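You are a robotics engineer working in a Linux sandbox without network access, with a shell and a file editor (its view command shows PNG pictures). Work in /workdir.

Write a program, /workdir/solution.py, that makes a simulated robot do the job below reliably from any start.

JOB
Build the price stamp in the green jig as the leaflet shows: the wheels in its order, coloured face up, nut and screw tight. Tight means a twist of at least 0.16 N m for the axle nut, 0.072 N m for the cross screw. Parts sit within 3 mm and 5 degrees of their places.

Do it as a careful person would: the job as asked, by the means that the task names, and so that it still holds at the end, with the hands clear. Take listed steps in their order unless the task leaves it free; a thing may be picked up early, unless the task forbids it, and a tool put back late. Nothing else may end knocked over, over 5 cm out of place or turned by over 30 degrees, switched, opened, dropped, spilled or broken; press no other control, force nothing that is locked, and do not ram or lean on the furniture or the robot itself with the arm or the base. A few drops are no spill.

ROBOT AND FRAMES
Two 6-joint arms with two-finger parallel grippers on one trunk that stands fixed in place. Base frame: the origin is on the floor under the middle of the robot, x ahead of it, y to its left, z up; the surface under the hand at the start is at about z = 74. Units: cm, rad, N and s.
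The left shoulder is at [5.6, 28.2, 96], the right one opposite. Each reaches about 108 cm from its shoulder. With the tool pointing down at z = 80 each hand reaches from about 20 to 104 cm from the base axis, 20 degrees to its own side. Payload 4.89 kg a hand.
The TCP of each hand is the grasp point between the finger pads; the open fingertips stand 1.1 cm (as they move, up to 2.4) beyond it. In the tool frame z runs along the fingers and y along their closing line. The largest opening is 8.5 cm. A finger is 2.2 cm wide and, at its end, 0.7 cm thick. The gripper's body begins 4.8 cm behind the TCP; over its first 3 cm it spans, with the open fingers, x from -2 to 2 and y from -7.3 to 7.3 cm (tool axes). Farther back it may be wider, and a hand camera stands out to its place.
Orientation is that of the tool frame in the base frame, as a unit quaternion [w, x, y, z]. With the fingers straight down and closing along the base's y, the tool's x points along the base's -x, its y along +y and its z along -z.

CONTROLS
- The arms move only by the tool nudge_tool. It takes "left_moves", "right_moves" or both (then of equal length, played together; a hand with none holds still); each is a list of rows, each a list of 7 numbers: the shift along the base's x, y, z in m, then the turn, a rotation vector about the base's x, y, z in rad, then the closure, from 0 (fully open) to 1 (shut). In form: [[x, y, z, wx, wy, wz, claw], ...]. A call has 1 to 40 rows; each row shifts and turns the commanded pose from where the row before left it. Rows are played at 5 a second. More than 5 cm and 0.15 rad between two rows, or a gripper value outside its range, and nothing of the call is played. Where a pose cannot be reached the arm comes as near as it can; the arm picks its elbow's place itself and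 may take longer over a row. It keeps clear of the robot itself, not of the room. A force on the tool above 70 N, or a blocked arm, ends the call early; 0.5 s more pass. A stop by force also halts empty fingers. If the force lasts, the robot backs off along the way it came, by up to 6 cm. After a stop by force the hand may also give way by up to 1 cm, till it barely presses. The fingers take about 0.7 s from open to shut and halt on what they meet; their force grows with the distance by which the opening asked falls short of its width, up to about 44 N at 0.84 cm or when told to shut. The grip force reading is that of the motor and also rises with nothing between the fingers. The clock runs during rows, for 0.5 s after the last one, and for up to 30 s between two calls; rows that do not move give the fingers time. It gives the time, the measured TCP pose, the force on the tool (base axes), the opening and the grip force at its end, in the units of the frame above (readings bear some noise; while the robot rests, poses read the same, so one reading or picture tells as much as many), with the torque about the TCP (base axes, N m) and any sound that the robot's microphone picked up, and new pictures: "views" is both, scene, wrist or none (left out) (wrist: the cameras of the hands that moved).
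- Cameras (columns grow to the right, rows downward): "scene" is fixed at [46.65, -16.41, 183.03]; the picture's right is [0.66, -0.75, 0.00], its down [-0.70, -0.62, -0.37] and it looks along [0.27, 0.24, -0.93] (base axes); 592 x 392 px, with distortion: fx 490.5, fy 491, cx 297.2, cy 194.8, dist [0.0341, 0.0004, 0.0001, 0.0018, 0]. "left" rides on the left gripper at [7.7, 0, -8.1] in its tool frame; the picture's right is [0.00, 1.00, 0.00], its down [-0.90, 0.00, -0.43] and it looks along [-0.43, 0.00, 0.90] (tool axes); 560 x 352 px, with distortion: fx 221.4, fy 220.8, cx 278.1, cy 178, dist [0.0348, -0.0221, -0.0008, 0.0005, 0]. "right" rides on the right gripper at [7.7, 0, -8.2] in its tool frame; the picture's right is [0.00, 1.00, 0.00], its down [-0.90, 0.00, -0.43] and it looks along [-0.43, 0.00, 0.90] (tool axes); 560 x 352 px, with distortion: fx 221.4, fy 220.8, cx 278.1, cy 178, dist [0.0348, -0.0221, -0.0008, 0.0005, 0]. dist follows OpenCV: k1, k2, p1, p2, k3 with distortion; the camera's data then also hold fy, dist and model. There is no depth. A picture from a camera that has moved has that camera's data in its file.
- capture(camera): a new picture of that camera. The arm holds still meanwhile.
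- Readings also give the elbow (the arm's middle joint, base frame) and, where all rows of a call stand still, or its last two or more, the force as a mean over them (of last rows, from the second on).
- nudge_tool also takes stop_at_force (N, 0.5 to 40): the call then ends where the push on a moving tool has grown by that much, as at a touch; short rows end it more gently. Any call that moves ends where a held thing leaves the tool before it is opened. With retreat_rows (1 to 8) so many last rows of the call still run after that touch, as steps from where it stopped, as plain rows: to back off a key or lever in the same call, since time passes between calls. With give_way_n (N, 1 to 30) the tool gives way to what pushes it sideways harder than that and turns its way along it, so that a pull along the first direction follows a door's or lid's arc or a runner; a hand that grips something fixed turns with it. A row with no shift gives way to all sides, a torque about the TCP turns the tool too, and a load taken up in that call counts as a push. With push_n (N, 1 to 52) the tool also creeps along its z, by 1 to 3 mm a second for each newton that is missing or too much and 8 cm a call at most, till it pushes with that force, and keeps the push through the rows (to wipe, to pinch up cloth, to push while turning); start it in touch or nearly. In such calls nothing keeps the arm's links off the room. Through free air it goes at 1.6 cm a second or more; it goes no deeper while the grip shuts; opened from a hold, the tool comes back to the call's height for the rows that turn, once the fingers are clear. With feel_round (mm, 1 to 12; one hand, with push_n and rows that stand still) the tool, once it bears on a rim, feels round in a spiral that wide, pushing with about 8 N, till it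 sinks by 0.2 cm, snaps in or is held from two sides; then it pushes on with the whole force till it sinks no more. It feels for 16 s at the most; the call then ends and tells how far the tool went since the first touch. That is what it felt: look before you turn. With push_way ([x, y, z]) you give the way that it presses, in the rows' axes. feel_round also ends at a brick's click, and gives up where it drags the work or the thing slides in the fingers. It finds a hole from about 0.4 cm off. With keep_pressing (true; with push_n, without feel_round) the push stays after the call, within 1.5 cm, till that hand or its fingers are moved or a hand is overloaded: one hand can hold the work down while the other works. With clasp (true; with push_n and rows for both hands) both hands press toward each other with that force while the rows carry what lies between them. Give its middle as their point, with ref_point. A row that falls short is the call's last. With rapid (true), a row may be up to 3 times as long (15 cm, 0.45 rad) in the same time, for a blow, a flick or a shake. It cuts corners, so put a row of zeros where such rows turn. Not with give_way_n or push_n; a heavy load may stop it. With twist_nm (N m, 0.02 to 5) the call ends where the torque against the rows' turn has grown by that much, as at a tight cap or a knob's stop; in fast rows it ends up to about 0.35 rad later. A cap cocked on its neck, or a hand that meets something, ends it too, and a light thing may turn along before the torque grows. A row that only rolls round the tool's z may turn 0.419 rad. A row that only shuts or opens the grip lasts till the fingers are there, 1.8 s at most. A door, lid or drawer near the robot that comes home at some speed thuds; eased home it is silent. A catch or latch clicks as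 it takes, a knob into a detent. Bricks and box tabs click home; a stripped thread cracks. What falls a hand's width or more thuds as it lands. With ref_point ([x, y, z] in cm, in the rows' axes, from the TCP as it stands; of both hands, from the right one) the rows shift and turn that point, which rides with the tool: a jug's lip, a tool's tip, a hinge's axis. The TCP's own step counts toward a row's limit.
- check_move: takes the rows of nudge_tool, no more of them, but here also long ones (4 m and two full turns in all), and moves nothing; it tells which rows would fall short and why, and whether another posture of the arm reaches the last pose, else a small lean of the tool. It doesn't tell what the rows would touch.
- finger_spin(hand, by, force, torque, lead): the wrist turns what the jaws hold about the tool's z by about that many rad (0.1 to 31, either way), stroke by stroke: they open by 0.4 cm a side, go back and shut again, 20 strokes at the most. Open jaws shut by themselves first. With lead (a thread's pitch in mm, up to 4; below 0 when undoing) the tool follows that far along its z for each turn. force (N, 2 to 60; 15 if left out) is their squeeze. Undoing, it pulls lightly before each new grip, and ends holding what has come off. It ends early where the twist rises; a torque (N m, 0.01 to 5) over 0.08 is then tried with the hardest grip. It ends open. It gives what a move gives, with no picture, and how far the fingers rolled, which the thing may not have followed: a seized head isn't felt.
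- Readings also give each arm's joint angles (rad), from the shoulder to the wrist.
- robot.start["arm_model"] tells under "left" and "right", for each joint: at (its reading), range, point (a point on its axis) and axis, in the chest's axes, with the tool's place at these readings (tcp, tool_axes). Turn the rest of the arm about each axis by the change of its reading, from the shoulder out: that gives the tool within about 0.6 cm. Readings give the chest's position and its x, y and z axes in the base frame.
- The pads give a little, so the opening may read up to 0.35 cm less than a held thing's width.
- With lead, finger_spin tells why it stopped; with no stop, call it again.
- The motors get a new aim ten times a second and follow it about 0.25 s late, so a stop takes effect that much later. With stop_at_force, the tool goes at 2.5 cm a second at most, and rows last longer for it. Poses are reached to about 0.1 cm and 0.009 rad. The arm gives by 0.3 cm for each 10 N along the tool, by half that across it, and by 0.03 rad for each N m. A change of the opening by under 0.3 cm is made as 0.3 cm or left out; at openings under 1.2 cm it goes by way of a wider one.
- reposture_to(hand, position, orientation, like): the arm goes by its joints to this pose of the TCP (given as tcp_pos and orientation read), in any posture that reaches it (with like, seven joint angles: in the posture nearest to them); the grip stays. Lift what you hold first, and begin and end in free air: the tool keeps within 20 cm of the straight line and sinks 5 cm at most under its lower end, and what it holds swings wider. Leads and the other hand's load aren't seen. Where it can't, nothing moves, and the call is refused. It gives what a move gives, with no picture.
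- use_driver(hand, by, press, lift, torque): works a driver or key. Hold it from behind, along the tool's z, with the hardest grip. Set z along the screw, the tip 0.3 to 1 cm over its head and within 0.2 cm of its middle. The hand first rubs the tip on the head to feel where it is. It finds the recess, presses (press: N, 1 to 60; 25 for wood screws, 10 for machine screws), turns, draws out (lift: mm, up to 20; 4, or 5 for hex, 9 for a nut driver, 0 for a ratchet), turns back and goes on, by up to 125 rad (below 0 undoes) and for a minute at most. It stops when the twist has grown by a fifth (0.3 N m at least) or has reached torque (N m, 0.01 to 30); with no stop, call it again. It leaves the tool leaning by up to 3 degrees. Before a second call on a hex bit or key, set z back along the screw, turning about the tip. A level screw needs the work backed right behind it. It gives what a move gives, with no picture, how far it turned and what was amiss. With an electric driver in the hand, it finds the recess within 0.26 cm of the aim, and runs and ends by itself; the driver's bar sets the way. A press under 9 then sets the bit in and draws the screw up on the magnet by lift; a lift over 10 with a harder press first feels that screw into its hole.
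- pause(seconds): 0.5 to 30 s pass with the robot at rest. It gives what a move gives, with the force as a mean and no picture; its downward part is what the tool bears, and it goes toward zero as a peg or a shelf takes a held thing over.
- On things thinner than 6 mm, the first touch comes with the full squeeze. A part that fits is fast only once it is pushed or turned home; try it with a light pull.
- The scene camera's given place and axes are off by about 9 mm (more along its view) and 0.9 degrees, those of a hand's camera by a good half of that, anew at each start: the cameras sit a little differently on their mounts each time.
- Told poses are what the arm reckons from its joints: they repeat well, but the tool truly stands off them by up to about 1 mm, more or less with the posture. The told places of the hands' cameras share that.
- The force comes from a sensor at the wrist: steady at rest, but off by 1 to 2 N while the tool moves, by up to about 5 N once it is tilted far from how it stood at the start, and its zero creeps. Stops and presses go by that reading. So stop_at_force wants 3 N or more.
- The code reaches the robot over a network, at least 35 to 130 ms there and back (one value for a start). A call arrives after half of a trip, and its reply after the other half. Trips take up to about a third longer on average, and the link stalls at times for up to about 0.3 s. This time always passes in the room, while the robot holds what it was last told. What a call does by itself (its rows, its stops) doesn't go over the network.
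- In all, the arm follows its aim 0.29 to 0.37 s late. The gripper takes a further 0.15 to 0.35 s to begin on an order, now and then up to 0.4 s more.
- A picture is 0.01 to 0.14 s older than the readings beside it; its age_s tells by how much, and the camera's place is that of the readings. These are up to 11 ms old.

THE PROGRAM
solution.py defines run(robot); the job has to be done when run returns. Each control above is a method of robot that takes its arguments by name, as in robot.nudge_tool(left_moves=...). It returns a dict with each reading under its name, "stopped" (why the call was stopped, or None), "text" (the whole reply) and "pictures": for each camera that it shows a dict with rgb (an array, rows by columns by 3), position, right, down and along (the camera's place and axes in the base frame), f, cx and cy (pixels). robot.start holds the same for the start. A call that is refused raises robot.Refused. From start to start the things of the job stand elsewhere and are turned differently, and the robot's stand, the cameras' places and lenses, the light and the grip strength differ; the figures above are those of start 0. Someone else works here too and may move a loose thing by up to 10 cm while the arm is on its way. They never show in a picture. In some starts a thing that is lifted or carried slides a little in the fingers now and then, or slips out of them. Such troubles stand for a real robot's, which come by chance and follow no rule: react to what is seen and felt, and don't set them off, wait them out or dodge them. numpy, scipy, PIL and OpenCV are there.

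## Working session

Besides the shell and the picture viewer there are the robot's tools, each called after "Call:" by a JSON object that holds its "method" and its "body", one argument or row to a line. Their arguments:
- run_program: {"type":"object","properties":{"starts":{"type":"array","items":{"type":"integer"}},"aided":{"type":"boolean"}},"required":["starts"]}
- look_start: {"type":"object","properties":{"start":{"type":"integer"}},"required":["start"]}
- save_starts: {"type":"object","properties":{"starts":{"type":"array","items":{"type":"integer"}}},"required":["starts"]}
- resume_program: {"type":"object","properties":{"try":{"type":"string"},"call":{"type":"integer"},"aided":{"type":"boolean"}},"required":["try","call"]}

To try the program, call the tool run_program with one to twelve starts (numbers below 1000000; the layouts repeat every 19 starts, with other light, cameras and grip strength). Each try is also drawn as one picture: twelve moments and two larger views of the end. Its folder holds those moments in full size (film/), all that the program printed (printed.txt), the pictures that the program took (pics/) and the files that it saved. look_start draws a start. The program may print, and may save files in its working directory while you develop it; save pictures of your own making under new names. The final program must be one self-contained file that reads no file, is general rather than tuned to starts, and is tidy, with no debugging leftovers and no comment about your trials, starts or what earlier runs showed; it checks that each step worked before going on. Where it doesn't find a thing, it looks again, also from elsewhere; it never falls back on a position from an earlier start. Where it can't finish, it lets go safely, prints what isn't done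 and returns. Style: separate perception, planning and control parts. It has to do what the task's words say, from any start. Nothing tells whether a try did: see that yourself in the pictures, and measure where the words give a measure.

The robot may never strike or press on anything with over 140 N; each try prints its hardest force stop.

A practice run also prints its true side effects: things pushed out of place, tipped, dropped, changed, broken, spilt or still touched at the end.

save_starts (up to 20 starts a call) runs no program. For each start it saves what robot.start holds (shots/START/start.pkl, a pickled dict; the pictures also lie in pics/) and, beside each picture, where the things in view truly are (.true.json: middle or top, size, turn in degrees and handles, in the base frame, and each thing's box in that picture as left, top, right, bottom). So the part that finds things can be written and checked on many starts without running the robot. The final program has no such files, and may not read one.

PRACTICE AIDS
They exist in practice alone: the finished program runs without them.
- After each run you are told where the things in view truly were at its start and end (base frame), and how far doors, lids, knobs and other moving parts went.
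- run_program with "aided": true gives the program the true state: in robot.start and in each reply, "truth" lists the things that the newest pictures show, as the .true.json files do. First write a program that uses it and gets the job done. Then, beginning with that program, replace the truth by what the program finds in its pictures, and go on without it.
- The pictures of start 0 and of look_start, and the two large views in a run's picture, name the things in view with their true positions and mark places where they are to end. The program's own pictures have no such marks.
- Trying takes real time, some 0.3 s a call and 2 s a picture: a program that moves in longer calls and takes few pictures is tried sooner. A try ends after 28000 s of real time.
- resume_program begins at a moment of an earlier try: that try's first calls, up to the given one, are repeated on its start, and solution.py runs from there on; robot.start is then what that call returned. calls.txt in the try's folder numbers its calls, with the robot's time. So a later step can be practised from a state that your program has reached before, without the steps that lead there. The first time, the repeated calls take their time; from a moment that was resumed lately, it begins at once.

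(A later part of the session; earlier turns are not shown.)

```bash
cd /workdir; cat dev/p3_models.py dev/p4_fitting.py
```

```text
# ======================================================================================
# Perception: the things' models. Origins lie at the bottom, on the axis of the axle where
# a part has one, and x runs from the axle toward the handle.
# ======================================================================================

TABLE = 74.0
TRAY_FLOOR, PEG_TOP = 0.5, 1.3
JIG_TOP, POCKET_RIM = 0.95, 1.18
PLATE = 0.38
AXLE = 8.5
BLOCK_X, BLOCK = 4.3, 6.15
WHEEL, SPACER, COVER, NUT = 0.9, 0.4, 0.38, 1.4
COVER_SEAT = 6.6
SCREW, SHANK = 1.78, 1.42
PAN_HEAD = [(SHANK, 0.45), (SHANK + 0.2, 0.45), (SHANK + 0.31, 0.39), (SCREW, 0.28)]
SCREW_AT_REST = pose((0, 0, 0.33), rot(EY * rad(80))) @ pose((0, 0, -SCREW / 2))
DRIVER_SHAFT = [(0, 0.05), (0.43, 0.26), (4.27, 0.26)]
DRIVER_HANDLE = [(4.27, 1.16), (4.5, 1.42), (5.37, 1.32), (6.32, 1.67),
                 (7.83, 1.75), (8.55, 1.78), (9.07, 1.38), (9.38, 0.77)]
DRIVER_AT_REST = pose((0, 0, 1.23), rot(EY * rad(84.5))) @ pose((0, 0, -4.75))
ALONG_X = np.array([[0.0, 1, 0], [0, 0, 1], [1, 0, 0]]).T
SHEET = pose((0, 0, 0.45), rot(EX * rad(60)))
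WHEEL_ICONS = [(11.0, 26.3), (19.1, 26.3), (-13.2, 17.45), (-5.1, 17.45), (2.95, 17.45)]
KNOB = [(1.6, 0.9), (2.4, 0.68), (3.4, 0.56), (4.6, 0.93), (5.8, 1.36), (6.8, 1.35), (7.6, 1.11), (7.9, 0.6)]

# Attitudes in which a fall may leave a part
UPSET_LEAN = rad(40)
UPRIGHT, UPSIDE_DOWN = np.eye(3), rot(EX * math.pi)
ON_RIM, ON_BACK = rot(EY * rad(90)), rot(EY * rad(-90))
ON_SIDE = {side: rot(EX * rad(90 * side)) for side in (1, -1)}
ON_EDGE_AND_AXLE = {side: rot(EX * rad(97.5 * side)) for side in (1, -1)}
ON_KNOB = rot(EY * rad(17.7))
ON_HEAD = rot(EY * rad(100))
UNDERSIDE = pose(rotation=UPSIDE_DOWN)

JIG_SHAPE = Shape(
    [prism(rectangle(-4, 14, -4.2, 4.2), 0, JIG_TOP), prism(rectangle(9.35, 10.27, -1.18, 1.18), JIG_TOP, 2.95)],
    [marking(rectangle(-2.45, 7.06, -2.45, 2.45), POCKET_RIM), marking(tongue(1.595, 6.2), POCKET_RIM)]
    + [marking(circle(0.39, x, y, 12), 0.93) for x in (-3.17, 13.24) for y in (-3.32, 3.32)])
AXLE_SHAPE = Shape(
    [prism(tongue(1.5, 6.1), 0, PLATE), *turned([(PLATE, 0.4), (AXLE - 0.2, 0.4), (AXLE, 0.3)])]
    + [prism(circle(0.25, x, 0, 12), PLATE, 1.2) for x in (3.5, 5.1)])
BLOCK_SHAPE = Shape(
    [prism(rectangle(-1.6, 1.6, -1.3, 1.3), 0, BLOCK), *turned(KNOB, pose((0, 0, 3.08), ALONG_X))],
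    [marking(circle(0.24, sides=12), BLOCK)])
WHEEL_SHAPE = Shape([prism(circle(2.06, sides=10) @ rot(EZ * math.pi / 2)[:2, :2], 0, WHEEL)],
                    [marking(circle(radius), z, frame=side)
                     for radius in (1.73, 0.46) for z, side in ((WHEEL, np.eye(4)), (0, UNDERSIDE))])
SPACER_SHAPE = Shape([prism(circle(1.3, sides=36), 0, SPACER)], [marking(circle(0.45), SPACER)])
COVER_SHAPE = Shape([prism(tongue(1.5, 6.1), 0, COVER)],
                    [marking(circle(0.44), COVER), marking(circle(0.29, BLOCK_X, 0, 16), COVER)])
NUT_SHAPE = Shape([prism(circle(1.37, sides=36), 0.4, NUT), prism(circle(0.7), 0, 0.4, rims=(True, False))],
                  [marking(circle(0.45), NUT), marking(circle(0.45), 0, frame=UNDERSIDE)])
SCREW_SHAPE, LYING_SCREW_SHAPE = (
    Shape(turned([(0, 0.2), (SHANK, 0.2)], frame, spacing=0.08) + turned(PAN_HEAD, frame, spacing=0.08, rims=(0,)),
          [marking(circle(0.27), SCREW, 0.08, frame)]) for frame in (np.eye(4), SCREW_AT_REST))
DRIVER_SHAPE, LYING_DRIVER_SHAPE = (
    Shape(turned(DRIVER_SHAFT, frame, spacing=0.1)
          + turned(DRIVER_HANDLE, frame, rounded_square(2.5) * (0.95, 1), rims=(2, 5)))
    for frame in (np.eye(4), DRIVER_AT_REST))
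LEAFLET_SHAPE = Shape([Solid(*(apply(SHEET, at_height(rectangle(-21, 21, 0, 30), z)) for z in (-0.05, 0)),
                             spacing=0.6)])
EASEL_SHAPE = Shape([Solid(at_height(rectangle(-21, 21, 0, 19.5), 0), at_height(rectangle(-21, 21, 14.9, 15.2), 26.5),
                           spacing=2)])
# The flat tops on which a part may come to rest after a fall
SHELVES = {JIG_SHAPE: (JIG_TOP, POCKET_RIM), BLOCK_SHAPE: (BLOCK,), COVER_SHAPE: (COVER,)}


def fingertip(opening):
    """How far the fingertips stand beyond the TCP; the fingers swing on links."""
    return math.sqrt(5.75 ** 2 - (opening / 2 - 0.57) ** 2) - 3.33


@functools.lru_cache(maxsize=256)
def hand_shape(opening):
    """The pads, links and palm in the tool frame."""
    half, tip = opening / 2, fingertip(opening)
    solids = [prism(rectangle(-3.1, 3.1, -3.8, 3.8), -14, -6.4)]
    for side in (-1, 1):
        def ring(width, inner, outer, z):
            return at_height(rectangle(-width, width, *sorted((side * inner, side * outer))), z)
        solids += [Solid(ring(1.1, half, half + 0.75, tip - 3.75), ring(1.1, half, half + 0.7, tip)),
                   Solid(ring(0.75, half + 0.5, half + 1.6, tip - 4.4), ring(0.75, half + 0.5, half + 1.2, tip - 0.5)),
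                   Solid(ring(1.95, 0.7, 7.0, -8.0), ring(1.95, half + 0.1, half + 3.0, tip - 4.4))]
    return Shape(solids)


# ======================================================================================
# Perception: fitting models to the edges in pictures
# ======================================================================================

@dataclass(eq=False)
class Body:
    """A shape at a pose: in the base frame, or in the tool frame while it is held."""
    shape: Shape
    frame: np.ndarray
    support: float = 0.0

    @property
    def points(self):
        return apply(self.frame, self.shape.points)

    @property
    def middle(self):
        return apply(self.frame, (self.shape.corners.min(0) + self.shape.corners.max(0)) / 2)

    def hides(self, eye, points, margin):
        back = inverse(self.frame)
        return self.shape.hides(apply(back, eye), apply(back, points), margin)


def hand_in(view):
    return Body(hand_shape(round(view.opening, 1)), view.tool)


def in_sight(view, points, blockers=()):
    """Which points lie in the picture, with neither the fingers nor a blocker before them."""
    pixels = view.project(points)
    seen = np.all((pixels > 4) & (pixels < view.size - 5), 1)
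    for body in (hand_in(view), *blockers):
        seen[seen] = ~body.hides(view.eye, points[seen], 0.06)
    return seen


def seen_outline(view, shape, frame, blockers=()):
    """The outline's points and tangents that the view shows, in the shape's frame."""
    index = shape.outline(apply(inverse(frame), view.eye))
    index = index[in_sight(view, apply(frame, shape.points[index]), blockers)]
    return shape.points[index], shape.tangents[index]


def pixel_tangents(view, points, tangents):
    pixels = view.project(points)
    return pixels, unit(view.project(points + 0.02 * tangents) - pixels)


def edge_field(rgb, blur, floor=3.0):
    """Per pixel, a vector at twice the edge's angle, near unit length on clear edges."""
    gx, gy = (cv2.Sobel(rgb, cv2.CV_32F, *order, scale=0.125) for order in ((1, 0), (0, 1)))
    xx, yy, xy = (cv2.GaussianBlur(np.sum(product, 2), (0, 0), blur) for product in (gx * gx, gy * gy, gx * gy))
    return np.dstack([yy - xx, -2 * xy]) / (xx + yy + floor ** 2)[..., None]


def doubled(directions):
    x, y = directions[..., 0], directions[..., 1]
    return np.stack([x * x - y * y, 2 * x * y], -1)


def shift_scores(view, shape, frame, shifts, blockers=(), blur=0.8):
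    """How well the outline lies on edges for each shift of the frame, from -1 to 1."""
    points, tangents = seen_outline(view, shape, frame, blockers)
    if len(points) < 8:
        return np.zeros(len(shifts))
    stride = 1 + len(points) // 150
    points, tangents = apply(frame, points[::stride]), tangents[::stride] @ frame[:3, :3].T
    directions = doubled(pixel_tangents(view, points, tangents)[1])
    if blur not in view.cache:
        view.cache[blur] = edge_field(view.rgb, blur)
    found = sample(view.cache[blur], view.project(points + shifts[:, None]))
    return np.sum(found * directions, 2).mean(1)


def detail_scores(view, shape, frame, shifts, blockers=(), blur=0.8):
    """How much of the colourless fine detail round a small shape its silhouette covers for each shift, from 0 to 1."""
    if "detail" not in view.cache:
        grey = np.clip(view.rgb.mean(2), 0, 255)
        detail = np.minimum(abs(np.log((grey + 10) / (cv2.medianBlur(np.uint8(grey), 11) + np.float32(10)))), 0.4)
        view.cache["detail"] = detail * ~coloured(cv2.GaussianBlur(view.rgb, (0, 0), blur), 1)
    body = Body(shape, frame)
    if not in_sight(view, body.middle[None], blockers)[0]:
        return np.zeros(len(shifts))
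    centre = view.project(body.middle)
    around = centre + shift_grid(round(1.4 * view.focal[0] / norm(view.eye - body.middle)), 1)[:, :2]
    inside = around[body.hides(view.eye, view.eye + 100 * view.rays(around), 0.02)]
    found = sample(view.cache["detail"], inside + (view.project(body.middle + shifts) - centre)[:, None])
    return found.mean(1) / max(0.05, np.sort(sample(view.cache["detail"], around))[-len(inside):].mean())


def shift_grid(reach, step, heights=(0.0,)):
    ticks = np.arange(-round(reach / step), round(reach / step) + 1) * step
    return np.array([(x, y, z) for x in ticks for y in ticks for z in heights])


def best_guesses(views, shape, frames, shifts, count=1, blockers=(), blur=0.8, measures=(shift_scores,)):
    """The best shift of each frame; the best few of these."""
    ranked = []
    for frame in frames:
        scores = sum(measure(view, shape, frame, shifts, blockers, blur) for view in views for measure in measures)
        ranked.append((scores.max(), shifted(frame, shifts[scores.argmax()])))
    return [frame for _, frame in sorted(ranked, key=lambda entry: -entry[0])[:count]]


def nearest_edges(view, points, tangents, reach):
    """For each outline point: the edge pixel next to it, the outline's normal, and a weight."""
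    pixels, along = pixel_tangents(view, points, tangents)
    across = along[:, ::-1] * (-1, 1)
    offsets = np.arange(-reach - 1, reach + 1.01, 0.25)
    comb = pixels[:, None] + offsets[:, None] * across[:, None]
    profile = sum(sample(view.rgb, comb + k * along[:, None], cv2.INTER_CUBIC) for k in (-1, 0, 1)) / 3
    slope = np.linalg.norm(profile[:, 4:] - profile[:, :-4], axis=2)
    before, middle, after, offsets = slope[:, :-2], slope[:, 1:-1], slope[:, 2:], offsets[3:-3]
    merit = ((middle >= before) & (middle > after)) * np.minimum(middle, 25) * np.exp(-1.4 * (offsets / reach) ** 2)
    best = merit.argmax(1)
    a, b, c, merit = (values[np.arange(len(points)), best] for values in (before, middle, after, merit))
    offset = offsets[best] + 0.25 * np.clip(0.5 * (a - c) / np.minimum(a - 2 * b + c, -1e-6), -1, 1)
    return pixels + across * offset[:, None], across, np.where(merit > 0, np.clip((b - 3) / 10, 0, 1), 0)


def offset_between(frame, other):
    """The step that takes the frame to the other."""
    relative = inverse(frame) @ other
    return np.concatenate([relative[:3, 3], rotvec(relative[:3, :3])])


def robust_step(jacobian, misses, weights, scale, spread, strayed):
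    """A least-squares step that plays down outliers and is tied to a prior."""
    prior = (0.5 / np.maximum(spread, 1e-5)) ** 2
    step = np.zeros(len(prior))
    for _ in range(4):
        trust = weights / (1 + ((misses - jacobian @ step) / scale) ** 2)
        step = np.linalg.solve(jacobian.T @ (jacobian * trust[:, None]) + np.diag(prior),
                               jacobian.T @ (trust * misses) - prior * strayed)
    return step


def pose_jacobian(view, frame, points, across):
    """How the points' pixels move across the outline with each of the frame's six steps."""
    pixels = view.project(apply(frame, points))
    moved = view.project(np.array([apply(stepped(frame, step), points) for step in np.eye(6) * 1e-4]))
    return np.sum((moved - pixels) * across, 2).T / 1e-4


def fit(views, shape, frame, spread, held=False, blockers=(), prior=None, reaches=(3, 2, 2, 1.5, 1.5, 1.5)):
    """Pulls the shape onto the edges near it; spread bounds each of its frame's six steps."""
    prior = frame if prior is None else prior
    for reach in reaches:
        rows = []
        for view in views:
            place = view.tool @ frame if held else frame
            points, tangents = seen_outline(view, shape, place, blockers)
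            if len(points) >= 8:
                edges, across, weights = nearest_edges(view, apply(place, points), tangents @ place[:3, :3].T, reach)
                misses = np.sum((edges - view.project(apply(place, points))) * across, 1)
                rows.append((pose_jacobian(view, place, points, across), misses, weights))
        if not rows:
            return Body(shape, frame)
        jacobian, misses, weights = (np.concatenate(column) for column in zip(*rows))
        step = robust_step(jacobian, misses, weights, reach / 4, np.array(spread), offset_between(prior, frame))
        frame = stepped(frame, step)
    return Body(shape, frame, float(np.mean(np.minimum(2 * weights, 1) * (np.abs(misses) < 0.7))))


def mount_step(views, frame, marks, spread, prior):
    """One step for the camera's mount and the jig's pose, from (points, pixels, normals, weights) per view."""
    mount, rows = views[0].mount, []
    start = mount.true
    for view, (points, pixels, across, weights) in zip(views, marks):
        world = apply(frame, points)
        here, by_mount = view.project(world), []
        for step in np.eye(6) * 1e-4:
            mount.true = stepped(start, step)
            by_mount.append(np.sum((view.project(world) - here) * across, 1) / 1e-4)
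        mount.true = start
        rows.append((np.column_stack([pose_jacobian(view, frame, points, across), *by_mount]),
                     np.sum((pixels - here) * across, 1), weights))
    jacobian, misses, weights = (np.concatenate(column) for column in zip(*rows))
    strayed = np.concatenate([offset_between(prior, frame), offset_between(mount.told, start)])
    scale = max(0.35, float(np.median(np.abs(misses))))
    step = robust_step(jacobian, misses, weights, scale, np.array([*spread, 1, 1, 1, 0.02, 0.02, 0.02]), strayed)
    mount.true = stepped(start, step[6:])
    return stepped(frame, step[:6])


def calibrate(views, frame):
    """Finds the camera's true mount, and the jig with it, from varied views of the jig."""
    turns = [stepped(frame, [0, 0, 0, 0, 0, angle]) for angle in (-0.04, 0, 0.04)]
    shifts, spread, prior = shift_grid(2.4, 0.24, (-1.2, -0.6, 0, 0.6, 1.2)), (3, 3, 0.004, 0, 0, 0.2), frame
    guesses = [best_guesses([view], JIG_SHAPE, turns, shifts, blur=1.3)[0] for view in views]
    alone = [fit([view], JIG_SHAPE, guess, (1, 1, 1, 0.02, 0.02, 0.05)) for view, guess in zip(views, guesses)]
    marks = []
    for view, body in zip(views, alone):
        points, tangents = seen_outline(view, JIG_SHAPE, body.frame)
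        pixels, along = pixel_tangents(view, apply(body.frame, points), tangents @ body.frame[:3, :3].T)
        marks.append((points, pixels, along[:, ::-1] * (-1, 1), np.full(len(points), body.support ** 2)))
    for _ in range(6):
        frame = mount_step(views, frame, marks, spread, prior)
    for reach in (2.5, 2, 1.5, 1.5, 1.5):
        outlines = [seen_outline(view, JIG_SHAPE, frame) for view in views]
        marks = [(points, *nearest_edges(view, apply(frame, points), tangents @ frame[:3, :3].T, reach))
                 for view, (points, tangents) in zip(views, outlines)]
        frame = mount_step(views, frame, marks, spread, prior)
    return fit(views, JIG_SHAPE, frame, (0.1, 0.1, 0, 0, 0, 0.01), reaches=(1.5,))
```

```bash
cd /workdir; cat dev/p8_arm.py dev/p2_solids.py; cat tmp/dbg.py tmp/drop.py; cat tmp/t92.py; head -9 tmp/t50.py
```

```text
# ======================================================================================
# Control: one arm
# ======================================================================================

class Arm:
    def __init__(self, robot, hand):
        self.robot, self.hand, self.reply = robot, hand, robot.start
        chest = pose(robot.start["chest position"], np.transpose(robot.start["chest axes"]))
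        self.linkage = Linkage(robot.start["arm_model"][hand], chest)
        self.mount = Mount(self.tool, robot.start["pictures"][hand])
        self.side = 1 if hand == "left" else -1
        self.closure = 0.0
        self.load, self.pinch, self.load_width, self.lost_at = None, None, 0.0, None

    def reading(self, name):
        return np.array(self.reply[f"{self.hand}_{name}"], float)

    @property
    def tool(self):
        w, x, y, z = self.reading("orientation")
        return pose(self.reading("tcp_pos"), Rotation.from_quat([x, y, z, w]).as_matrix())

    @property
    def opening(self):
        return float(self.reading("opening"))

    @property
    def rig(self):
        return Rig(self, self.opening, self.load)

    def play(self, steps, **options):
        """Plays steps of [shift in cm, turn]; tells whether they were stopped."""
        rows = [[*(float(v) / 100 for v in step[:3]), *map(float, step[3:]), self.closure] for step in steps]
        for first in range(0, len(rows), 40):
            self.reply = self.robot.nudge_tool(**{f"{self.hand}_moves": rows[first:first + 40]}, **options)
            if self.load and self.opening < 0.8 * self.load_width - 0.1:
                self.load, self.lost_at = None, self.tool @ self.load.frame
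                raise Slip("it slipped out of the fingers")
            if self.reply["stopped"]:
                return True
        return False

    def feel(self, *goals, stride=0.4, turn=0.12, **options):
        """Goes straight from goal to goal; tells whether it was stopped."""
        way = [self.tool]
        for goal in goals:
            if norm(offset_between(way[-1], goal)) > 1e-4:
                way += self.linkage.between(way[-1], goal, stride, turn)
        steps = [[*(b[:3, 3] - a[:3, 3]), *rotvec(b[:3, :3] @ a[:3, :3].T)] for a, b in itertools.pairwise(way)]
        return self.play(steps + [np.zeros(6)], **options)

    def move(self, *goals, stride=4.0, **options):
        """Goes through free air."""
        if self.feel(*goals, stride=stride, **options) or norm((self.tool - goals[-1])[:3, 3]) > 1.0:
            raise Setback(f"the {self.hand} arm was held up on its way")

    def settle(self, goal, tolerance=0.025):
        """Goes to a goal close by and works off the error that the joints' friction leaves."""
        for _ in range(4):
            self.feel(goal, stride=1.0)
            if norm((self.tool - goal)[:2, 3]) < tolerance:
                break

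    def lower(self, bottom, wary):
        """Goes straight down till it touches, slowly round the wary heights; tells whether it touched."""
        height, steps = self.tool[2, 3], []
        while height > bottom + 0.01:
            slow = any(-0.25 < height - level < 0.7 for level in wary)
            steps.append(min(0.1 if slow else 0.35, height - bottom))
            height -= steps[-1]
        return self.play([[0, 0, -step, 0, 0, 0] for step in [*steps, 0]], stop_at_force=4)

    def lift(self, height, stride=1.0):
        self.feel(shifted(self.tool, EZ * height), stride=stride)

    def grip(self, opening):
        self.load = None
        closure = float(np.clip(1 - opening / FULL_OPENING, 0, 1))
        if closure != self.closure:
            self.closure = closure
            self.play(np.zeros((3, 6)))

    def take(self, pinch, shape, frame):
        """Shuts the fingers on a part at that pose and checks its width."""
        self.grip(0)
        if not pinch.holds_at(self.opening):
            self.grip(max(pinch.opening, self.opening + 0.8))
            raise Setback("the fingers did not shut on the part as planned")
        held = inverse(self.tool) @ frame
        self.load = Body(shape, shifted(held, -EY * apply(held, pinch.point)[1]))
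        self.pinch, self.load_width = pinch, self.opening

    def release(self):
        self.grip(self.opening + 0.9)

    def spin(self, angle, lead, twist):
        """Turns what lies between the fingers; tells whether it withstood the twist and stayed put."""
        self.load = None
        self.reply = self.robot.finger_spin(hand=self.hand, by=angle, force=20, torque=twist, lead=lead)
        self.closure = 1 - self.opening / FULL_OPENING
        return "rose to the torque" in (self.reply["stopped"] or "") and self.reply["fingers rolled"] < 1.0

    def drive(self, twist):
        """Works the screwdriver that it holds over a screw. Gives the turn after which the twist was reached."""
        self.reply = self.robot.use_driver(hand=self.hand, by=40.0, press=10, lift=4, torque=twist)
        return self.reply["turned"] if "twist" in (self.reply["stopped"] or "") else math.inf

    def look(self):
        picture = self.robot.capture(camera=self.hand)["pictures"][self.hand]
        return View(picture, self.mount, self.reading("tcp_pos"), self.opening)


class Pilot:
    """Moves one arm at a time through the room, with the other one parked."""

    def __init__(self, arms, room):
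        self.arms, self.room, self.busy = arms, room, set(arms)
        self.rests = {arm: pose((42, 33 * arm.side, 102), DOWN) for arm in arms}
        room.parked = {arm: Rig(arm, FULL_OPENING).spheres(self.rests[arm]) for arm in arms}

    def nearest_first(self, point):
        return sorted(self.arms, key=lambda arm: norm(arm.linkage.base - point) - 10 * (arm in self.busy))

    def park(self, arm):
        if arm in self.busy:
            arm.move(*self.room.route(arm.rig, arm.tool, self.rests[arm]))
            self.busy.remove(arm)

    def travel(self, arm, goal):
        for other in self.arms:
            if other is not arm:
                self.park(other)
        self.busy.add(arm)
        *across, last = self.room.route(arm.rig, arm.tool, goal)
        if across[-1][2, 3] < last[2, 3] + 1.5:
            arm.move(*across, last)
        else:
            arm.move(*across)
            arm.move(last, stride=0.5, stop_at_force=8)

    def view_from(self, arm, tool):
        if arm.opening < FULL_OPENING - 0.5:
            arm.move(arm.rig.raised(arm.tool), stride=2.0)
            arm.grip(FULL_OPENING)
        self.travel(arm, tool)
        return arm.look()


# ======================================================================================
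# Perception: solid models and their outlines
# ======================================================================================

def circle(radius, x=0.0, y=0.0, sides=24):
    angles = np.arange(sides) * 2 * math.pi / sides
    return np.column_stack([x + radius * np.cos(angles), y + radius * np.sin(angles)])


def rounded_square(power):
    return circle(1) / np.sum(abs(circle(1)) ** power, 1, keepdims=True) ** (1 / power)


def rectangle(x0, x1, y0, y1):
    return np.array([[x0, y0], [x1, y0], [x1, y1], [x0, y1]], float)


def tongue(radius, length):
    """A half disc round the origin, drawn out along x to a square end."""
    angles = np.linspace(math.pi / 2, 3 * math.pi / 2, 13)
    arc = radius * np.column_stack([np.cos(angles), np.sin(angles)])
    return np.vstack([arc, [[length, -radius], [length, radius]]])


def at_height(outline, z):
    return np.column_stack([outline, np.full(len(outline), z)])


class Lines:
    """Straight pieces, each between two faces, cut into evenly spread sample points."""

    def __init__(self, starts, ends, normals_a, normals_b, crease, spacing):
        counts = np.maximum(1, np.round(np.linalg.norm(ends - starts, axis=1) / spacing)).astype(int)
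        index = np.repeat(np.arange(len(starts)), counts)
        share = np.concatenate([(np.arange(n) + 0.5) / n for n in counts])[:, None]
        self.points = starts[index] * (1 - share) + ends[index] * share
        self.tangents = unit(ends - starts)[index]
        self.normals_a, self.normals_b, self.crease = normals_a[index], normals_b[index], crease[index]

    def drawn(self, eye):
        """Which samples lie on a silhouette or on a sharp edge that faces the eye."""
        sight = eye - self.points
        a, b = (np.sum(sight * normals, 1) > 0 for normals in (self.normals_a, self.normals_b))
        return (a != b) | (a & b & self.crease)


class Solid:
    """A convex body between two counter-clockwise rings of corners, the upper one last."""

    def __init__(self, lower, upper, rims=(True, True), spacing=0.2, beneath=None):
        self.corners = np.vstack([lower, upper])
        count = len(lower)
        next_lower, next_upper = np.roll(lower, -1, 0), np.roll(upper, -1, 0)
        sides = unit(np.cross(next_lower - lower, upper - lower))
        up = unit(np.cross(lower - lower.mean(0), next_lower - lower.mean(0)).sum(0))
        self.normals = np.vstack([sides, -up, up])
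        self.offsets = np.sum(self.normals * np.vstack([lower, lower[0], upper[0]]), 1)
        before = np.roll(sides, 1, 0)
        pieces = [(lower, upper, before, sides, np.sum(before * sides, 1) < 0.7)]
        for shown, ring, after, cap in zip(rims, (lower, upper), (next_lower, next_upper), (-up, up)):
            if shown:
                pieces.append((ring, after, sides, np.tile(cap, (count, 1)), np.ones(count, bool)))
        if beneath:
            pieces.append((lower, next_lower, sides, beneath.normals[:count], np.zeros(count, bool)))
        self.lines = Lines(*(np.concatenate(column) for column in zip(*pieces)), spacing)

    def depth(self, points):
        """How far points lie inside (negative outside)."""
        return (self.offsets - points @ self.normals.T).min(-1)

    def hides(self, eye, points, margin=-0.02):
        """Whether the sight line to each point passes through the body grown by the margin."""
        room = self.offsets + margin - self.normals @ eye
        rate = (points - eye) @ self.normals.T
        with np.errstate(divide="ignore", invalid="ignore"):
            cut = room / rate
        enter = np.where(rate < 0, cut, 0).max(1)
        leave = np.where(rate > 0, cut, 1).min(1)
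        return enter < np.minimum(leave, 1)


def prism(outline, z0, z1, **options):
    return Solid(at_height(outline, z0), at_height(outline, z1), **options)


def turned(profile, frame=np.eye(4), section=circle(1), spacing=0.2, rims=(0, -1)):
    """A lathed body round the frame's z, from its (height, radius) pairs; the rings listed in rims show as lines."""
    rings = [apply(frame, at_height(section * radius, z)) for z, radius in profile]
    solids = [None]
    for i, (lower, upper) in enumerate(itertools.pairwise(rings)):
        shown = (i in rims, i == len(rings) - 2 and -1 in rims)
        solids.append(Solid(lower, upper, shown, spacing, None if i in rims else solids[-1]))
    return solids[1:]


def marking(outline, z, spacing=0.2, frame=np.eye(4)):
    """A closed line on a face that looks along the frame's z: a hole's rim, or a print's border."""
    ring = apply(frame, at_height(outline, z))
    ups = np.tile(frame[:3, 2], (len(ring), 1))
    return Lines(ring, np.roll(ring, -1, 0), ups, ups, np.ones(len(ring), bool), spacing)


class Shape:
    """A thing's model: convex bodies, and lines on them."""

    def __init__(self, solids, markings=()):
        self.solids = list(solids)
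        self.lines = [solid.lines for solid in self.solids] + list(markings)
        self.points = np.vstack([lines.points for lines in self.lines])
        self.tangents = np.vstack([lines.tangents for lines in self.lines])
        self.corners = np.vstack([solid.corners for solid in self.solids])

    def depth(self, points):
        return np.max([solid.depth(points) for solid in self.solids], 0)

    def hides(self, eye, points, margin=-0.02):
        return np.any([solid.hides(eye, points, margin) for solid in self.solids], 0)

    def on_floor(self, axes):
        """Its pose when it is turned so and set on the floor, with its middle over the origin."""
        corners = self.corners @ axes.T
        return pose((*-(corners.min(0) + corners.max(0))[:2] / 2, -corners[:, 2].min()), axes)

    def outline(self, eye):
        """The indices of the sample points that an eye in the shape's frame sees as edges."""
        index = np.flatnonzero(np.concatenate([lines.drawn(eye) for lines in self.lines]))
        return index[~self.hides(eye, self.points[index])]




# ---- dev logging (not part of the final program)
import pickle, time, builtins, traceback
np.set_printoptions(precision=2,suppress=True,linewidth=200)
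_log=open('log.txt','w'); _S={'t':0,'truth':{},'n':0,'views':[]}
def LOG(*a): builtins.print('%6.0f #%d'%(_S['t'],_S['n']),*a,file=_log,flush=True)
def print(*a): builtins.print(*a); LOG('PRINT',*a)
def show(F): return '%s y%.1f l%.1f'%(F[:3,3],np.degrees(yaw_of(F)),np.degrees(lean_of(F)))
def showt(T): h,s=split_axes(T[:3,:3]); return '%s h%.0f t%.0f'%(T[:3,3],np.degrees(h),np.degrees(norm(s)))
class Rec:
    def __init__(s,robot): s.r=robot; s.start=robot.start; s.Refused=robot.Refused
    def __getattr__(s,k):
        def f(**kw):
            r=getattr(s.r,k)(**kw); _S['n']+=1; _S['t']=r.get('t',_S['t'])
            st=r.get('stopped')
            if st and 'changed by as much' not in st: LOG('   STOP',k,st[:150])
            for line in r.get('text','').split('\n'):
                if any(w in line.lower() for w in ('sound','heard','thud','click','crack','short')): LOG('   TEXT',line[:200])
            if k=='finger_spin':
                h=kw['hand']; LOG('   spin',r.get('fingers rolled'),r.get('strokes'),r[h+'_tcp_pos'],r[h+'_wrist_force'],r[h+'_torque'],'op',r[h+'_opening'])
            if k=='use_driver':
                h=kw['hand']; LOG('   driver',r[h+'_tcp_pos'],r[h+'_wrist_force'],r[h+'_torque'],'op',r[h+'_opening'],' / '.join(l for l in r['text'].split('\n') if not l.startswith(('left_','right_','chest','t:','left joints','right joints'))))
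            _S.setdefault('tz',[]).append((r.get('left_torque') or [0]*3)[2])
            if r.get('truth'): _S['truth']=r['truth']
            return r
        return f
def wrapm(owner,name,after=None,before=None):
    old=getattr(owner,name) if not isinstance(owner,dict) else owner[name]
    static=not isinstance(owner,dict) and isinstance(owner.__dict__[name],staticmethod)
    def new(*a,**k):
        if before: before(*a,**k)
        t0=time.process_time()
        r=old(*a,**k)
        _S['dt']=time.process_time()-t0
        if after: after(r,*a,**k)
        return r
    if isinstance(owner,dict): owner[name]=new
    else: setattr(owner,name,staticmethod(new) if static else new)
def near_truth(p):
    if not _S['truth']: return ''
    t=min(_S['truth'],key=lambda t:norm(np.array(t['centre'])-p)); return '| true %s %s y%s l%s'%(t['name'],t['centre'],t['yaw'],t['tilt'])
def _look(v,arm):
    v.hand=arm.hand; v.n=_S['n']
    pickle.dump(dict(rgb=np.clip(v.rgb,0,255).astype(np.uint8),tool=v.tool,opening=v.opening,focal=v.focal,centre=v.centre,dist=v.dist,true=v.mount.true,told=v.mount.told,load=arm.load and arm.load.frame,truth=_S['truth']),open('w%04d.pkl'%v.n,'wb'))
_G=globals()
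wrapm(Arm,'look',_look)
wrapm(Arm,'take',None,lambda a,p,s,f:LOG('  at',showt(a.tool)))
wrapm(Arm,'grip',lambda r,a,o:o==0 and LOG('  shut',a.hand,a.opening,'gf',a.reading('gripper_force')))
wrapm(Arm,'lower',lambda r,a,b,w:LOG('    lower','touch' if r else 'free',a.tool[:3,3],'over last %.2f'%(a.tool[2,3]-w[-1]) if w else '','op',a.opening))
wrapm(Scout,'get_bearings',lambda r,s:LOG('jig',show(s.room.jig.frame),'%.2f'%s.room.jig.support,'easel',show(s.room.easels[0].frame),'walls',[round(o,1) for n,o in s.room.walls]))
wrapm(Scout,'read_leaflet',lambda r,s:LOG('order',r))
wrapm(Scout,'survey',lambda r,s,*a:LOG('survey',a,[v.n for v in s.survey_views]))
wrapm(_G,"best_fit",lambda r,ks,vs,*a:LOG(" seen",ks[0].name,len(ks),show(r.frame),"z",r.frame[:3,2],"s%.2f"%r.support,[v.n for v in vs],near_truth(r.middle)))
wrapm(_G,'fit',lambda r,vs,sh,f,sp,**k:sp[:3]==(.1,.1,.02) and LOG('  again',(r.frame-f)[:3,3],'s%.2f'%r.support) or sp[:3]==(.3,.3,.01) and LOG('  stamp',(r.frame-f)[:3,3],'s%.2f'%r.support))
wrapm(_G,'refit_placed',lambda r,vs,p,rise,b:p.shape is COVER_SHAPE and not rise and LOG('  cover',show(r.frame),'s%.2f'%r.support,near_truth(r.middle)))
wrapm(Scout,'check',lambda r,s,p,*a:LOG('  check',show(r[0].frame),'off',offset_between(p.frame,r[0].frame)[:3],'s%.2f'%r[0].support,[v.n for v in r[1]],near_truth(r[0].middle)))
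wrapm(_G,'candidates',lambda r,k,vs,*a,**kw:LOG(' leads',k.name,type(k).__name__,len(vs),[(np.round(b.middle[:2]).tolist(),round(float(b.support),2)) for b in r[:4]],'%.0fs'%_S['dt']))
wrapm(_G,'plan_grasp',lambda g,room,arms,step,plate,part,cl,tc:LOG(' grasp',g.arm.hand,showt(g.tool),'w',g.pinch.width,'direct' if g.direct else 'STAGE','leeway %.2f'%Rig(g.arm,g.pinch.opening).leeway(g.tool,np.vstack([room.points(part),cl])),len(cl),'%.1fs'%_S['dt']))
wrapm(_G,'plan_laying',lambda r,*a:LOG(' lay at',showt(r),'%.1fs'%_S['dt']))
wrapm(_G,'refit_held',lambda r,v,l:LOG('  held',v.n,(r.frame-l.frame)[:3,3],np.degrees(rotvec(r.frame[:3,:3]@l.frame[:3,:3].T)),'s%.2f'%r.support))
wrapm(Builder,'aim',lambda r,b,step,arm:LOG('  goal',showt(r),'seat',show(r@arm.load.frame)))
wrapm(Builder,'nest',lambda r,a,g:LOG('  nest %.2f'%r,a.reading('wrist_force')))
_named={id(v):k for k,v in list(_G.items()) if isinstance(v,(Shape,Kind,Pinch,type)) and not k.startswith('_') and getattr(v,'__module__',None)==Shape.__module__}
_named.update({id(v):('W',k) for k,v in WHEELS.items()})
class _P(pickle.Pickler):
    def persistent_id(s,o): return 'ROBOT' if isinstance(o,Rec) else _named.get(id(o))
class _U(pickle.Unpickler):
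    def persistent_load(s,k): return s.robot if k=='ROBOT' else WHEELS[k[1]] if isinstance(k,tuple) else _G[k]
def _step(b,step,m):
    LOG('STEP',step.kind.name,'' if m else 'aside')
    if m:
        vs=b.scout.survey_views; keep=[(v.rgb,v.cache) for v in vs]; replies=[a.reply for a in b.arms]
        for v in vs: v.rgb=np.clip(v.rgb,0,255).astype(np.uint8); v.cache={}
        for a in b.arms: a.reply={k:x for k,x in a.reply.items() if k.startswith(a.hand)}
        with open('ck%04d.pkl'%_S['n'],'wb') as f: _P(f).dump(b)
        for v,(rgb,c) in zip(vs,keep): v.rgb=rgb; v.cache=c
        for a,r in zip(b.arms,replies): a.reply=r
def restore(robot,path):
    with open(path,'rb') as f: u=_U(f); u.robot=robot; b=u.load()
    for v in b.scout.survey_views: v.rgb=v.rgb.astype(np.float32)
    fresh=assembly_steps(['red','blue','blue','yellow','yellow']); b.steps=fresh[-len(b.steps)-(b.steps[-1].kind is not SCREWDRIVER):]; b.__dict__.setdefault('first_places',{}); b.__dict__.setdefault('unchecked',None); b.__dict__.setdefault('screw_tight',False); b.scout.__dict__.setdefault('falls',{})
    _S['n']=int(path[-8:-4]); return b
wrapm(Builder,'persist',None,_step)
_run=run
wrapm(Builder,'left_to_do',lambda r,b:LOG(traceback.format_exc()))
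def run(robot):
    try:
        if 'RESUME' in _G:
            b=restore(Rec(robot),RESUME)
            try: b.assemble(); print('built')
            except (Setback,Impasse) as e: print('Stopped',e)
            b.stand_back()
        else: _run(Rec(robot))
    except Exception: LOG(traceback.format_exc()); raise


# ---- drop practice (not part of the final program)
import os, glob, random
PLANS={'A':[('axle plate',5,1),('handle block',5,0)],
       'B':[('axle plate',0,1),('handle block',8,0)],
       'C':[('axle plate',0,1),('handle block',0,1),(2,3,1),(3,3,1),(4,2,1),(5,2,0)],
       'D':[('axle plate',0,1),('handle block',0,1),('cover plate',5,0),('axle nut',4,0)],
       'E':[('axle plate',0,1),('handle block',0,1),('screwdriver',3,0),('cross screw',5,0)]}
def _assemble(b):
    key=np.round(list(b.left.robot.start['left_tcp_pos'])+list(b.left.robot.start['right_tcp_pos']),2).tolist()
    name,plan=WHO[str(key)]
    rng=random.Random(name*100+SEED)
    LOG('PLAN',name,plan)
    def dropper(step,arm):
        for _ in range(50):
            if step.end_on: hover=arm.tool.copy(); at_hover=False
            else: hover=step.hover(b.plate,step.goal(b.plate,arm.load.frame)); at_hover=rng.random()<0.25
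            goal=hover
            if not at_hover:
                x,y=rng.uniform(-6.5,16.5),rng.uniform(-6.5,4)
                goal=pose(hover[:3,3],rot(EZ*rad(rng.uniform(-40,40)))@hover[:3,:3])
                mid=Body(arm.load.shape,goal@arm.load.frame).middle
                goal=shifted(goal,(apply(b.room.jig.frame,(x,y,0))-mid)*(1,1,0)-EZ*10)
                goal=arm.rig.raised(goal)
            if b.room.admits(arm.rig,goal): break
        b.pilot.travel(arm,goal)
        lost=arm.tool@arm.load.frame
        LOG('DROP',step.kind.name,'hover' if at_hover else '',apply(inverse(b.room.jig.frame),Body(arm.load.shape,lost).middle))
        arm.release()
        b.scout.falls[step.kind]=lost
    steps=list(b.steps)
    for what,n,fit_it in PLANS[plan]:
        step=steps[what] if isinstance(what,int) else next(s for s in steps if s.kind.name==what)
        b.steps=steps[steps.index(step):]
        try:
            for k in range(n): b.persist(step,dropper)
            b.persist(step,b.mount if fit_it else None)
            LOG('DONE',step.kind.name)
        except Setback as e:
            print('FAIL',step.kind.name,e)
            if fit_it and step.kind in (AXLE_PLATE,HANDLE_BLOCK): return
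            b.unchecked=None
Builder.assemble=_assemble
exec(open('/workdir/dev/util.py').read())
import re,collections
class Rec: pass
_G=globals()
class _U(pickle.Unpickler):
    def persistent_load(s,k): return None if k=='ROBOT' else WHEELS[k[1]] if isinstance(k,tuple) else _G[k]
    def find_class(s,m,n):
        return _G[n] if n in _G and isinstance(_G[n],type) and not m.startswith(('numpy','builtins','scipy')) else super().find_class(m,n)
out=collections.defaultdict(list)
import time
# smoke test of the changed search on old views
run='/workdir/runs/045_start97'
b=_U(open(run+'/ck0587.pkl','rb')).load()
vs=[ld(run+'/w%04d.pkl'%n) for n in (634,636)] if os.path.exists(run+'/w0634.pkl') else [ld(f) for f in sorted(glob.glob(run+'/w063*.pkl'))[:2]]
fall=b.room.jig.frame@pose((3,0,9))
for k in (CROSS_SCREW,CROSS_SCREW.upset,AXLE_PLATE,AXLE_PLATE.upset,COVER_PLATE,WHEELS['red'],HANDLE_BLOCK,SCREWDRIVER,SPACER_RING):
    t=time.time(); r=candidates(k,vs,b.room.blockers(),b.room.holds,fall=fall)
    print(k.name,[(np.round(x.middle,1).tolist(),round(float(x.support),2),b.room.in_stamp(x.middle)) for x in r[:3]],'%.1f'%(time.time()-t))
print(shelves_at(fall[:3,3],b.room.blockers()))
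exec(open('/workdir/dev/util.py').read())
import re,collections
class Rec: pass
_G=globals()
class _U(pickle.Unpickler):
    def persistent_load(s,k): return None if k=='ROBOT' else WHEELS[k[1]] if isinstance(k,tuple) else _G[k]
    def find_class(s,m,n):
        return _G[n] if n in _G and isinstance(_G[n],type) and not m.startswith(('numpy','builtins','scipy')) else super().find_class(m,n)
out=collections.defaultdict(list)
```

```bash
cd /workdir; cat dev/p5_finding.py dev/p0_geometry.py; cat tmp/dl.sh; ls runs 2>/dev/null | tail; ls -d /workdir/*/ | tail -30
```

```text
# ======================================================================================
# Perception: finding things
# ======================================================================================

WHEEL_TINTS = ("red", "blue", "yellow")
# hue, its tolerance (degrees), and the least saturation
TINTS = {"red": (3, 16, 0.35), "blue": (223, 25, 0.3), "yellow": (47, 10, 0.45), "brass": (42, 8, 0.5),
         "maroon": (3, 20, 0.25), "green": (148, 25, 0.28)}


def to_hsv(rgb):
    hsv = cv2.cvtColor(np.float32(rgb).reshape(-1, 1, 3), cv2.COLOR_RGB2HSV) if rgb.size else rgb
    return np.moveaxis(hsv.reshape(rgb.shape), -1, 0)


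def coloured(rgb, margin):
    """Which pixels of a picture lie within the margin of a clear colour."""
    return ndimage.binary_dilation(to_hsv(rgb)[1] > 0.22, iterations=margin)


def hue_miss(hue, tint):
    return np.abs((hue - TINTS[tint][0] + 180) % 360 - 180)


def tinted(rgb, tint):
    """How well pixels match a tint, from 0 to 1."""
    _, width, least = TINTS[tint]
    hue, saturation, value = to_hsv(rgb)
    return (np.clip(2.5 - 2 * hue_miss(hue, tint) / width, 0, 1)
            * np.clip(0.5 + 8 * (saturation * value / (value + 6) - least), 0, 1))


def clear_pixels(view, blockers=()):
    """1 where the picture shows neither the hand nor a blocker, else 0."""
    pixels = np.stack(np.meshgrid(*(np.arange(1.5, size, 4) for size in view.size)), -1)
    far = (view.eye + 200 * view.rays(pixels)).reshape(-1, 3)
    hidden = [body.hides(view.eye, far, 0.15) for body in (hand_in(view), *blockers)]
    clear = cv2.erode(np.float32(~np.any(hidden, 0)).reshape(pixels.shape[:2]), np.ones((2, 2)))
    clear = cv2.resize(clear, tuple(view.size), interpolation=cv2.INTER_NEAREST)
    clear[[0, -1]] = clear[:, [0, -1]] = 0
    return clear


class Plan:
    """A view laid flat on a level plane: rows run along the base's y, columns along its x."""

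    def __init__(self, view, height, pitch=0.2, blockers=()):
        reach = 1.5 * (view.eye[2] - height)
        xs, ys = (np.arange(-reach, reach, pitch) + middle for middle in view.eye[:2])
        self.points = np.stack(np.broadcast_arrays(xs, ys[:, None], height), -1)
        pixels = view.project(self.points)
        valid = sample(clear_pixels(view, blockers), pixels) > 0.99
        used = (ndimage.find_objects(np.uint8(valid)) or [np.s_[:9, :9]])[0]
        self.points, self.valid, self.pitch = self.points[used], valid[used], pitch
        self.rgb = sample(view.rgb, pixels[used])

    def cells(self, reach, yaw=0.0):
        """The x and y of a filter's cells, in axes turned by the yaw."""
        ticks = np.arange(-math.ceil(reach / self.pitch), math.ceil(reach / self.pitch) + 1) * self.pitch
        x, y = np.meshgrid(ticks, ticks)
        return x * math.cos(yaw) + y * math.sin(yaw), y * math.cos(yaw) - x * math.sin(yaw)

    def sightings(self, scores, yaws, least, apart=1.5):
        """The peaks of one score map for each yaw, as (score, pose)."""
        best, index = np.max(scores, 0), np.argmax(scores, 0)
        window = np.ones((2 * round(apart / self.pitch) + 1,) * 2)
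        peaks = np.nonzero((best >= cv2.dilate(best, window)) & (best > least) & self.valid)
        return [(float(best[cell]), level_pose(self.points[cell], yaws[index[cell]])) for cell in zip(*peaks)]

    def outlines(self, shape, height, least, yaws):
        """Where edges run like those of the shape's level face at that height."""
        level = (abs(shape.points[:, 2] - height) < 0.01) & (abs(shape.tangents[:, 2]) < 0.01)
        field = edge_field(self.rgb, 0.8, 2.0) * cv2.erode(np.float32(self.valid), np.ones((5, 5)))[..., None]
        reach, scores = math.ceil(abs(shape.points[level, :2]).max() * 1.1 / self.pitch), []
        for yaw in yaws:
            points, tangents = (vectors[level] @ rot(EZ * yaw).T for vectors in (shape.points, shape.tangents))
            columns, rows = np.round(points[:, :2].T / self.pitch).astype(int) + reach
            kernel = np.zeros((2 * reach + 1, 2 * reach + 1, 2))
            np.add.at(kernel, (rows, columns), doubled(tangents) / len(points))
            scores.append(sum(filtered(field[..., k], kernel[..., k]) for k in range(2)))
        return self.sightings(scores, yaws, least)

    def patches(self, match, outside, reach, least, yaws=(0.0,), border=0.8):
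        """Where a patch matches and its border does not; outside(x, y) is the distance from its outline."""
        scores = []
        for yaw in yaws:
            distance = outside(*self.cells(reach + border, yaw))
            inner, outer = distance < 0, (distance > 0.25 * border) & (distance < 1.25 * border)
            scores.append(filtered(match * self.valid, inner / inner.sum() - outer / outer.sum()))
        return self.sightings(scores, yaws, least)


def filtered(image, kernel):
    return cv2.filter2D(np.float32(image), -1, np.float32(kernel), borderType=cv2.BORDER_CONSTANT)


def strongest(sightings, count, apart=2.0):
    """The poses of the best sightings that lie apart from each other."""
    frames = []
    for _, frame in sorted(sightings, key=lambda sighting: -sighting[0]):
        if len(frames) < count and all(norm((frame - other)[:2, 3]) > apart for other in frames):
            frames.append(frame)
    return frames


def find_jig(views):
    """The jig's pose to about a centimetre, or None."""
    found = []
    for view in views:
        plan = Plan(view, TABLE + JIG_TOP, 0.4)
        seen = plan.patches(tinted(plan.rgb, "green"), lambda x, y: np.maximum(abs(x) - 9, abs(y) - 4.2), 10.5, 0.35,
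                            np.radians(np.arange(0, 180, 6)), 1.6)
        for middle in strongest(seen, 2, 6):
            frames = [stepped(middle, [0, 0, -JIG_TOP, 0, 0, turn + half]) @ pose((-5, 0, 0))
                      for turn in (-0.1, -0.05, 0, 0.05, 0.1) for half in (0, math.pi)]
            for guess in best_guesses([view], JIG_SHAPE, frames, shift_grid(1.5, 0.25, (-1.2, -0.6, 0, 0.6, 1.2)), 2):
                found.append(fit([view], JIG_SHAPE, guess, (1, 1, 1, 0.02, 0.02, 0.1)))
    best = max(found, key=lambda body: body.support, default=None)
    if best and best.support > 0.5:
        return level_pose((*best.frame[:2, 3], TABLE), yaw_of(best.frame))
    return None


def find_leaflet(views, jig):
    """The leaflet that stands behind the jig, or None."""
    frames = [stepped(jig, [5, 15, 0, 0, 0, turn]) for turn in np.radians(np.arange(-15, 16, 3))]
    shifts = np.array([(x, y, 0) for x in np.arange(-20, 20, 0.7) for y in np.arange(-7, 7, 0.7)]) @ jig[:3, :3].T
    guesses = best_guesses(views, LEAFLET_SHAPE, frames, shifts, 3, blur=2.0)
    best = max((fit(views, LEAFLET_SHAPE, guess, (2, 2, 0.3, 0.01, 0, 0.1), reaches=(5, 4, 3, 2, 2, 2))
                for guess in guesses), key=lambda body: body.support)
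    return level_pose((*best.frame[:2, 3], TABLE), yaw_of(best.frame)) if best.support > 0.6 else None


def refit_leaflet(views, leaflet):
    guess = best_guesses(views, LEAFLET_SHAPE, [leaflet], shift_grid(2.5, 0.25), blur=1.5)[0]
    return fit(views, LEAFLET_SHAPE, guess, (1, 1, 0.03, 0.002, 0, 0.1), reaches=(6, 4, 3, 2, 2, 2)).frame


def read_wheel_order(views, leaflet):
    """The colours of the wheels that the leaflet's steps call for, or None."""
    order = []
    for x, y in WHEEL_ICONS:
        icon, paper = (apply(leaflet @ SHEET, shift_grid(reach, reach / 4) + (x, y, 0)) for reach in (0.45, 2.0))
        colours = [sample(view.rgb, view.project(icon)).mean(0) / np.median(sample(view.rgb, view.project(paper)), 0)
                   for view in views if in_sight(view, paper).all()]
        if not colours:
            return None
        hue, saturation, _ = to_hsv(np.mean(colours, 0))
        tint = min(WHEEL_TINTS, key=lambda name: hue_miss(hue, name))
        if saturation < 0.15 or hue_miss(hue, tint) > 20:
            return None
        order.append(tint)
    return order


def find_wall(views, jig, outward, distances, blockers):
    """The wall in a direction from the jig, as (normal, offset), by the shade at its foot; or None."""
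    normal = jig[:3, :3] @ outward
    points = (jig[:3, 3] + np.multiply.outer(distances, normal)[:, None]
              + np.multiply.outer(np.arange(-55, 55, 0.5), np.cross(EZ, normal)))
    total, count = np.zeros((2, len(distances)))
    for view in views:
        pixels = view.project(points)
        shade = ndimage.uniform_filter(np.log(sample(view.rgb, pixels).mean(2) + 5), (3, 9))
        ridge = (np.roll(shade, 8, 0) + np.roll(shade, -8, 0)) / 2 - shade
        valid = ndimage.minimum_filter(sample(clear_pixels(view, blockers), pixels), (19, 9), mode="constant") > 0.99
        total += np.sum(np.clip(ridge, -0.1, 0.1) * valid, 1)
        count += np.sum(valid, 1)
    strength = total / (count + 50)
    return (normal, jig[:3, 3] @ normal + distances[strength.argmax()]) if strength.max() > 0.03 else None


"""Builds the price stamp in the green jig as the leaflet shows.

Perception fits solid models of the things to the edges and colours in the hand cameras' pictures.
Planning chooses viewpoints, grasps and clear ways. Control carries the steps out, checks each one,
and seeks a part anew when it has moved, slipped or not gone home.
"""

import contextlib
import functools
import itertools
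import math
from dataclasses import dataclass, field

import cv2
import numpy as np
from scipy import ndimage
from scipy.spatial import cKDTree
from scipy.spatial.distance import cdist
from scipy.spatial.transform import Rotation

# ======================================================================================
# Geometry (cm, rad; poses are 4x4 matrices)
# ======================================================================================

EX, EY, EZ = np.eye(3)
DOWN = np.diag([-1.0, 1.0, -1.0])
rad = math.radians


def rot(vector):
    return cv2.Rodrigues(np.asarray(vector, float))[0]


def rotvec(matrix):
    return Rotation.from_matrix(matrix).as_rotvec()


def pose(position=(0, 0, 0), rotation=np.eye(3)):
    out = np.eye(4)
    out[:3, :3], out[:3, 3] = rotation, position
    return out


def inverse(frame):
    return pose(-frame[:3, :3].T @ frame[:3, 3], frame[:3, :3].T)


def apply(frame, points):
    return np.asarray(points, float) @ frame[:3, :3].T + frame[:3, 3]


def shifted(frame, shift):
    """The frame moved along the base's axes."""
    return pose(frame[:3, 3] + shift, frame[:3, :3])


def stepped(frame, step):
    """The frame moved and turned in its own axes by [x, y, z, wx, wy, wz]."""
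    return frame @ pose(step[:3], rot(step[3:]))


def level_pose(position, yaw=0.0):
    return pose(position, rot(EZ * yaw))


def yaw_of(frame):
    return math.atan2(frame[1, 0], frame[0, 0])


def lean_of(frame):
    return math.acos(min(1.0, frame[2, 2]))


def wrap(angle):
    return (angle + math.pi) % (2 * math.pi) - math.pi


def norm(vector):
    return float(np.linalg.norm(vector))


def unit(vectors):
    return vectors / np.maximum(np.linalg.norm(vectors, axis=-1, keepdims=True), 1e-9)


def tool_axes(heading=0.0, tilt=0.0):
    """Fingers down, the camera behind them; tilt swings the fingertips toward the heading."""
    return rot(EZ * heading) @ rot(EY * -tilt) @ DOWN


#!/bin/bash
# dl.sh RUN: one line per drop
python3 - "$@" <<'P'
import sys,re,glob
for run in sys.argv[1:]:
    L=open(glob.glob('/workdir/runs/%s/log.txt'%run)[0]).read().split('\n')
    idx=[i for i,l in enumerate(L) if ' DROP ' in l]+[len(L)]
    print('==',run)
    for a,b in zip(idx,idx[1:]):
        seg=L[a:b]
        end=next((i for i,l in enumerate(seg) if 'DONE' in l or 'FAIL' in l),len(seg)); res='FAIL' if end<len(seg) and 'FAIL' in seg[end] else 'ok'
        seg=seg[:end]
        seen=[l for l in seg if ' seen ' in l and 'PRINT' not in l]
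        first=re.sub(r' +',' ',re.sub(r'.*seen [a-z ]*\d |z \[.*?\]|true [a-z ]*','',seen[0])) if seen else ''
        print(re.sub(r' +',' ',seg[0].split('#')[1]).replace('DROP ',''),res,'n%d g%d p%d'%(len(seen),sum(' grasp ' in l for l in seg),sum('PRINT' in l for l in seg)),first)
P
047_start10
047_start11
047_start2
047_start3
047_start4
047_start5
047_start6
047_start7
047_start8
047_start9
/workdir/__pycache__/
/workdir/dev/
/workdir/pics/
/workdir/runs/
/workdir/shots/
/workdir/start0/
/workdir/tmp/
```

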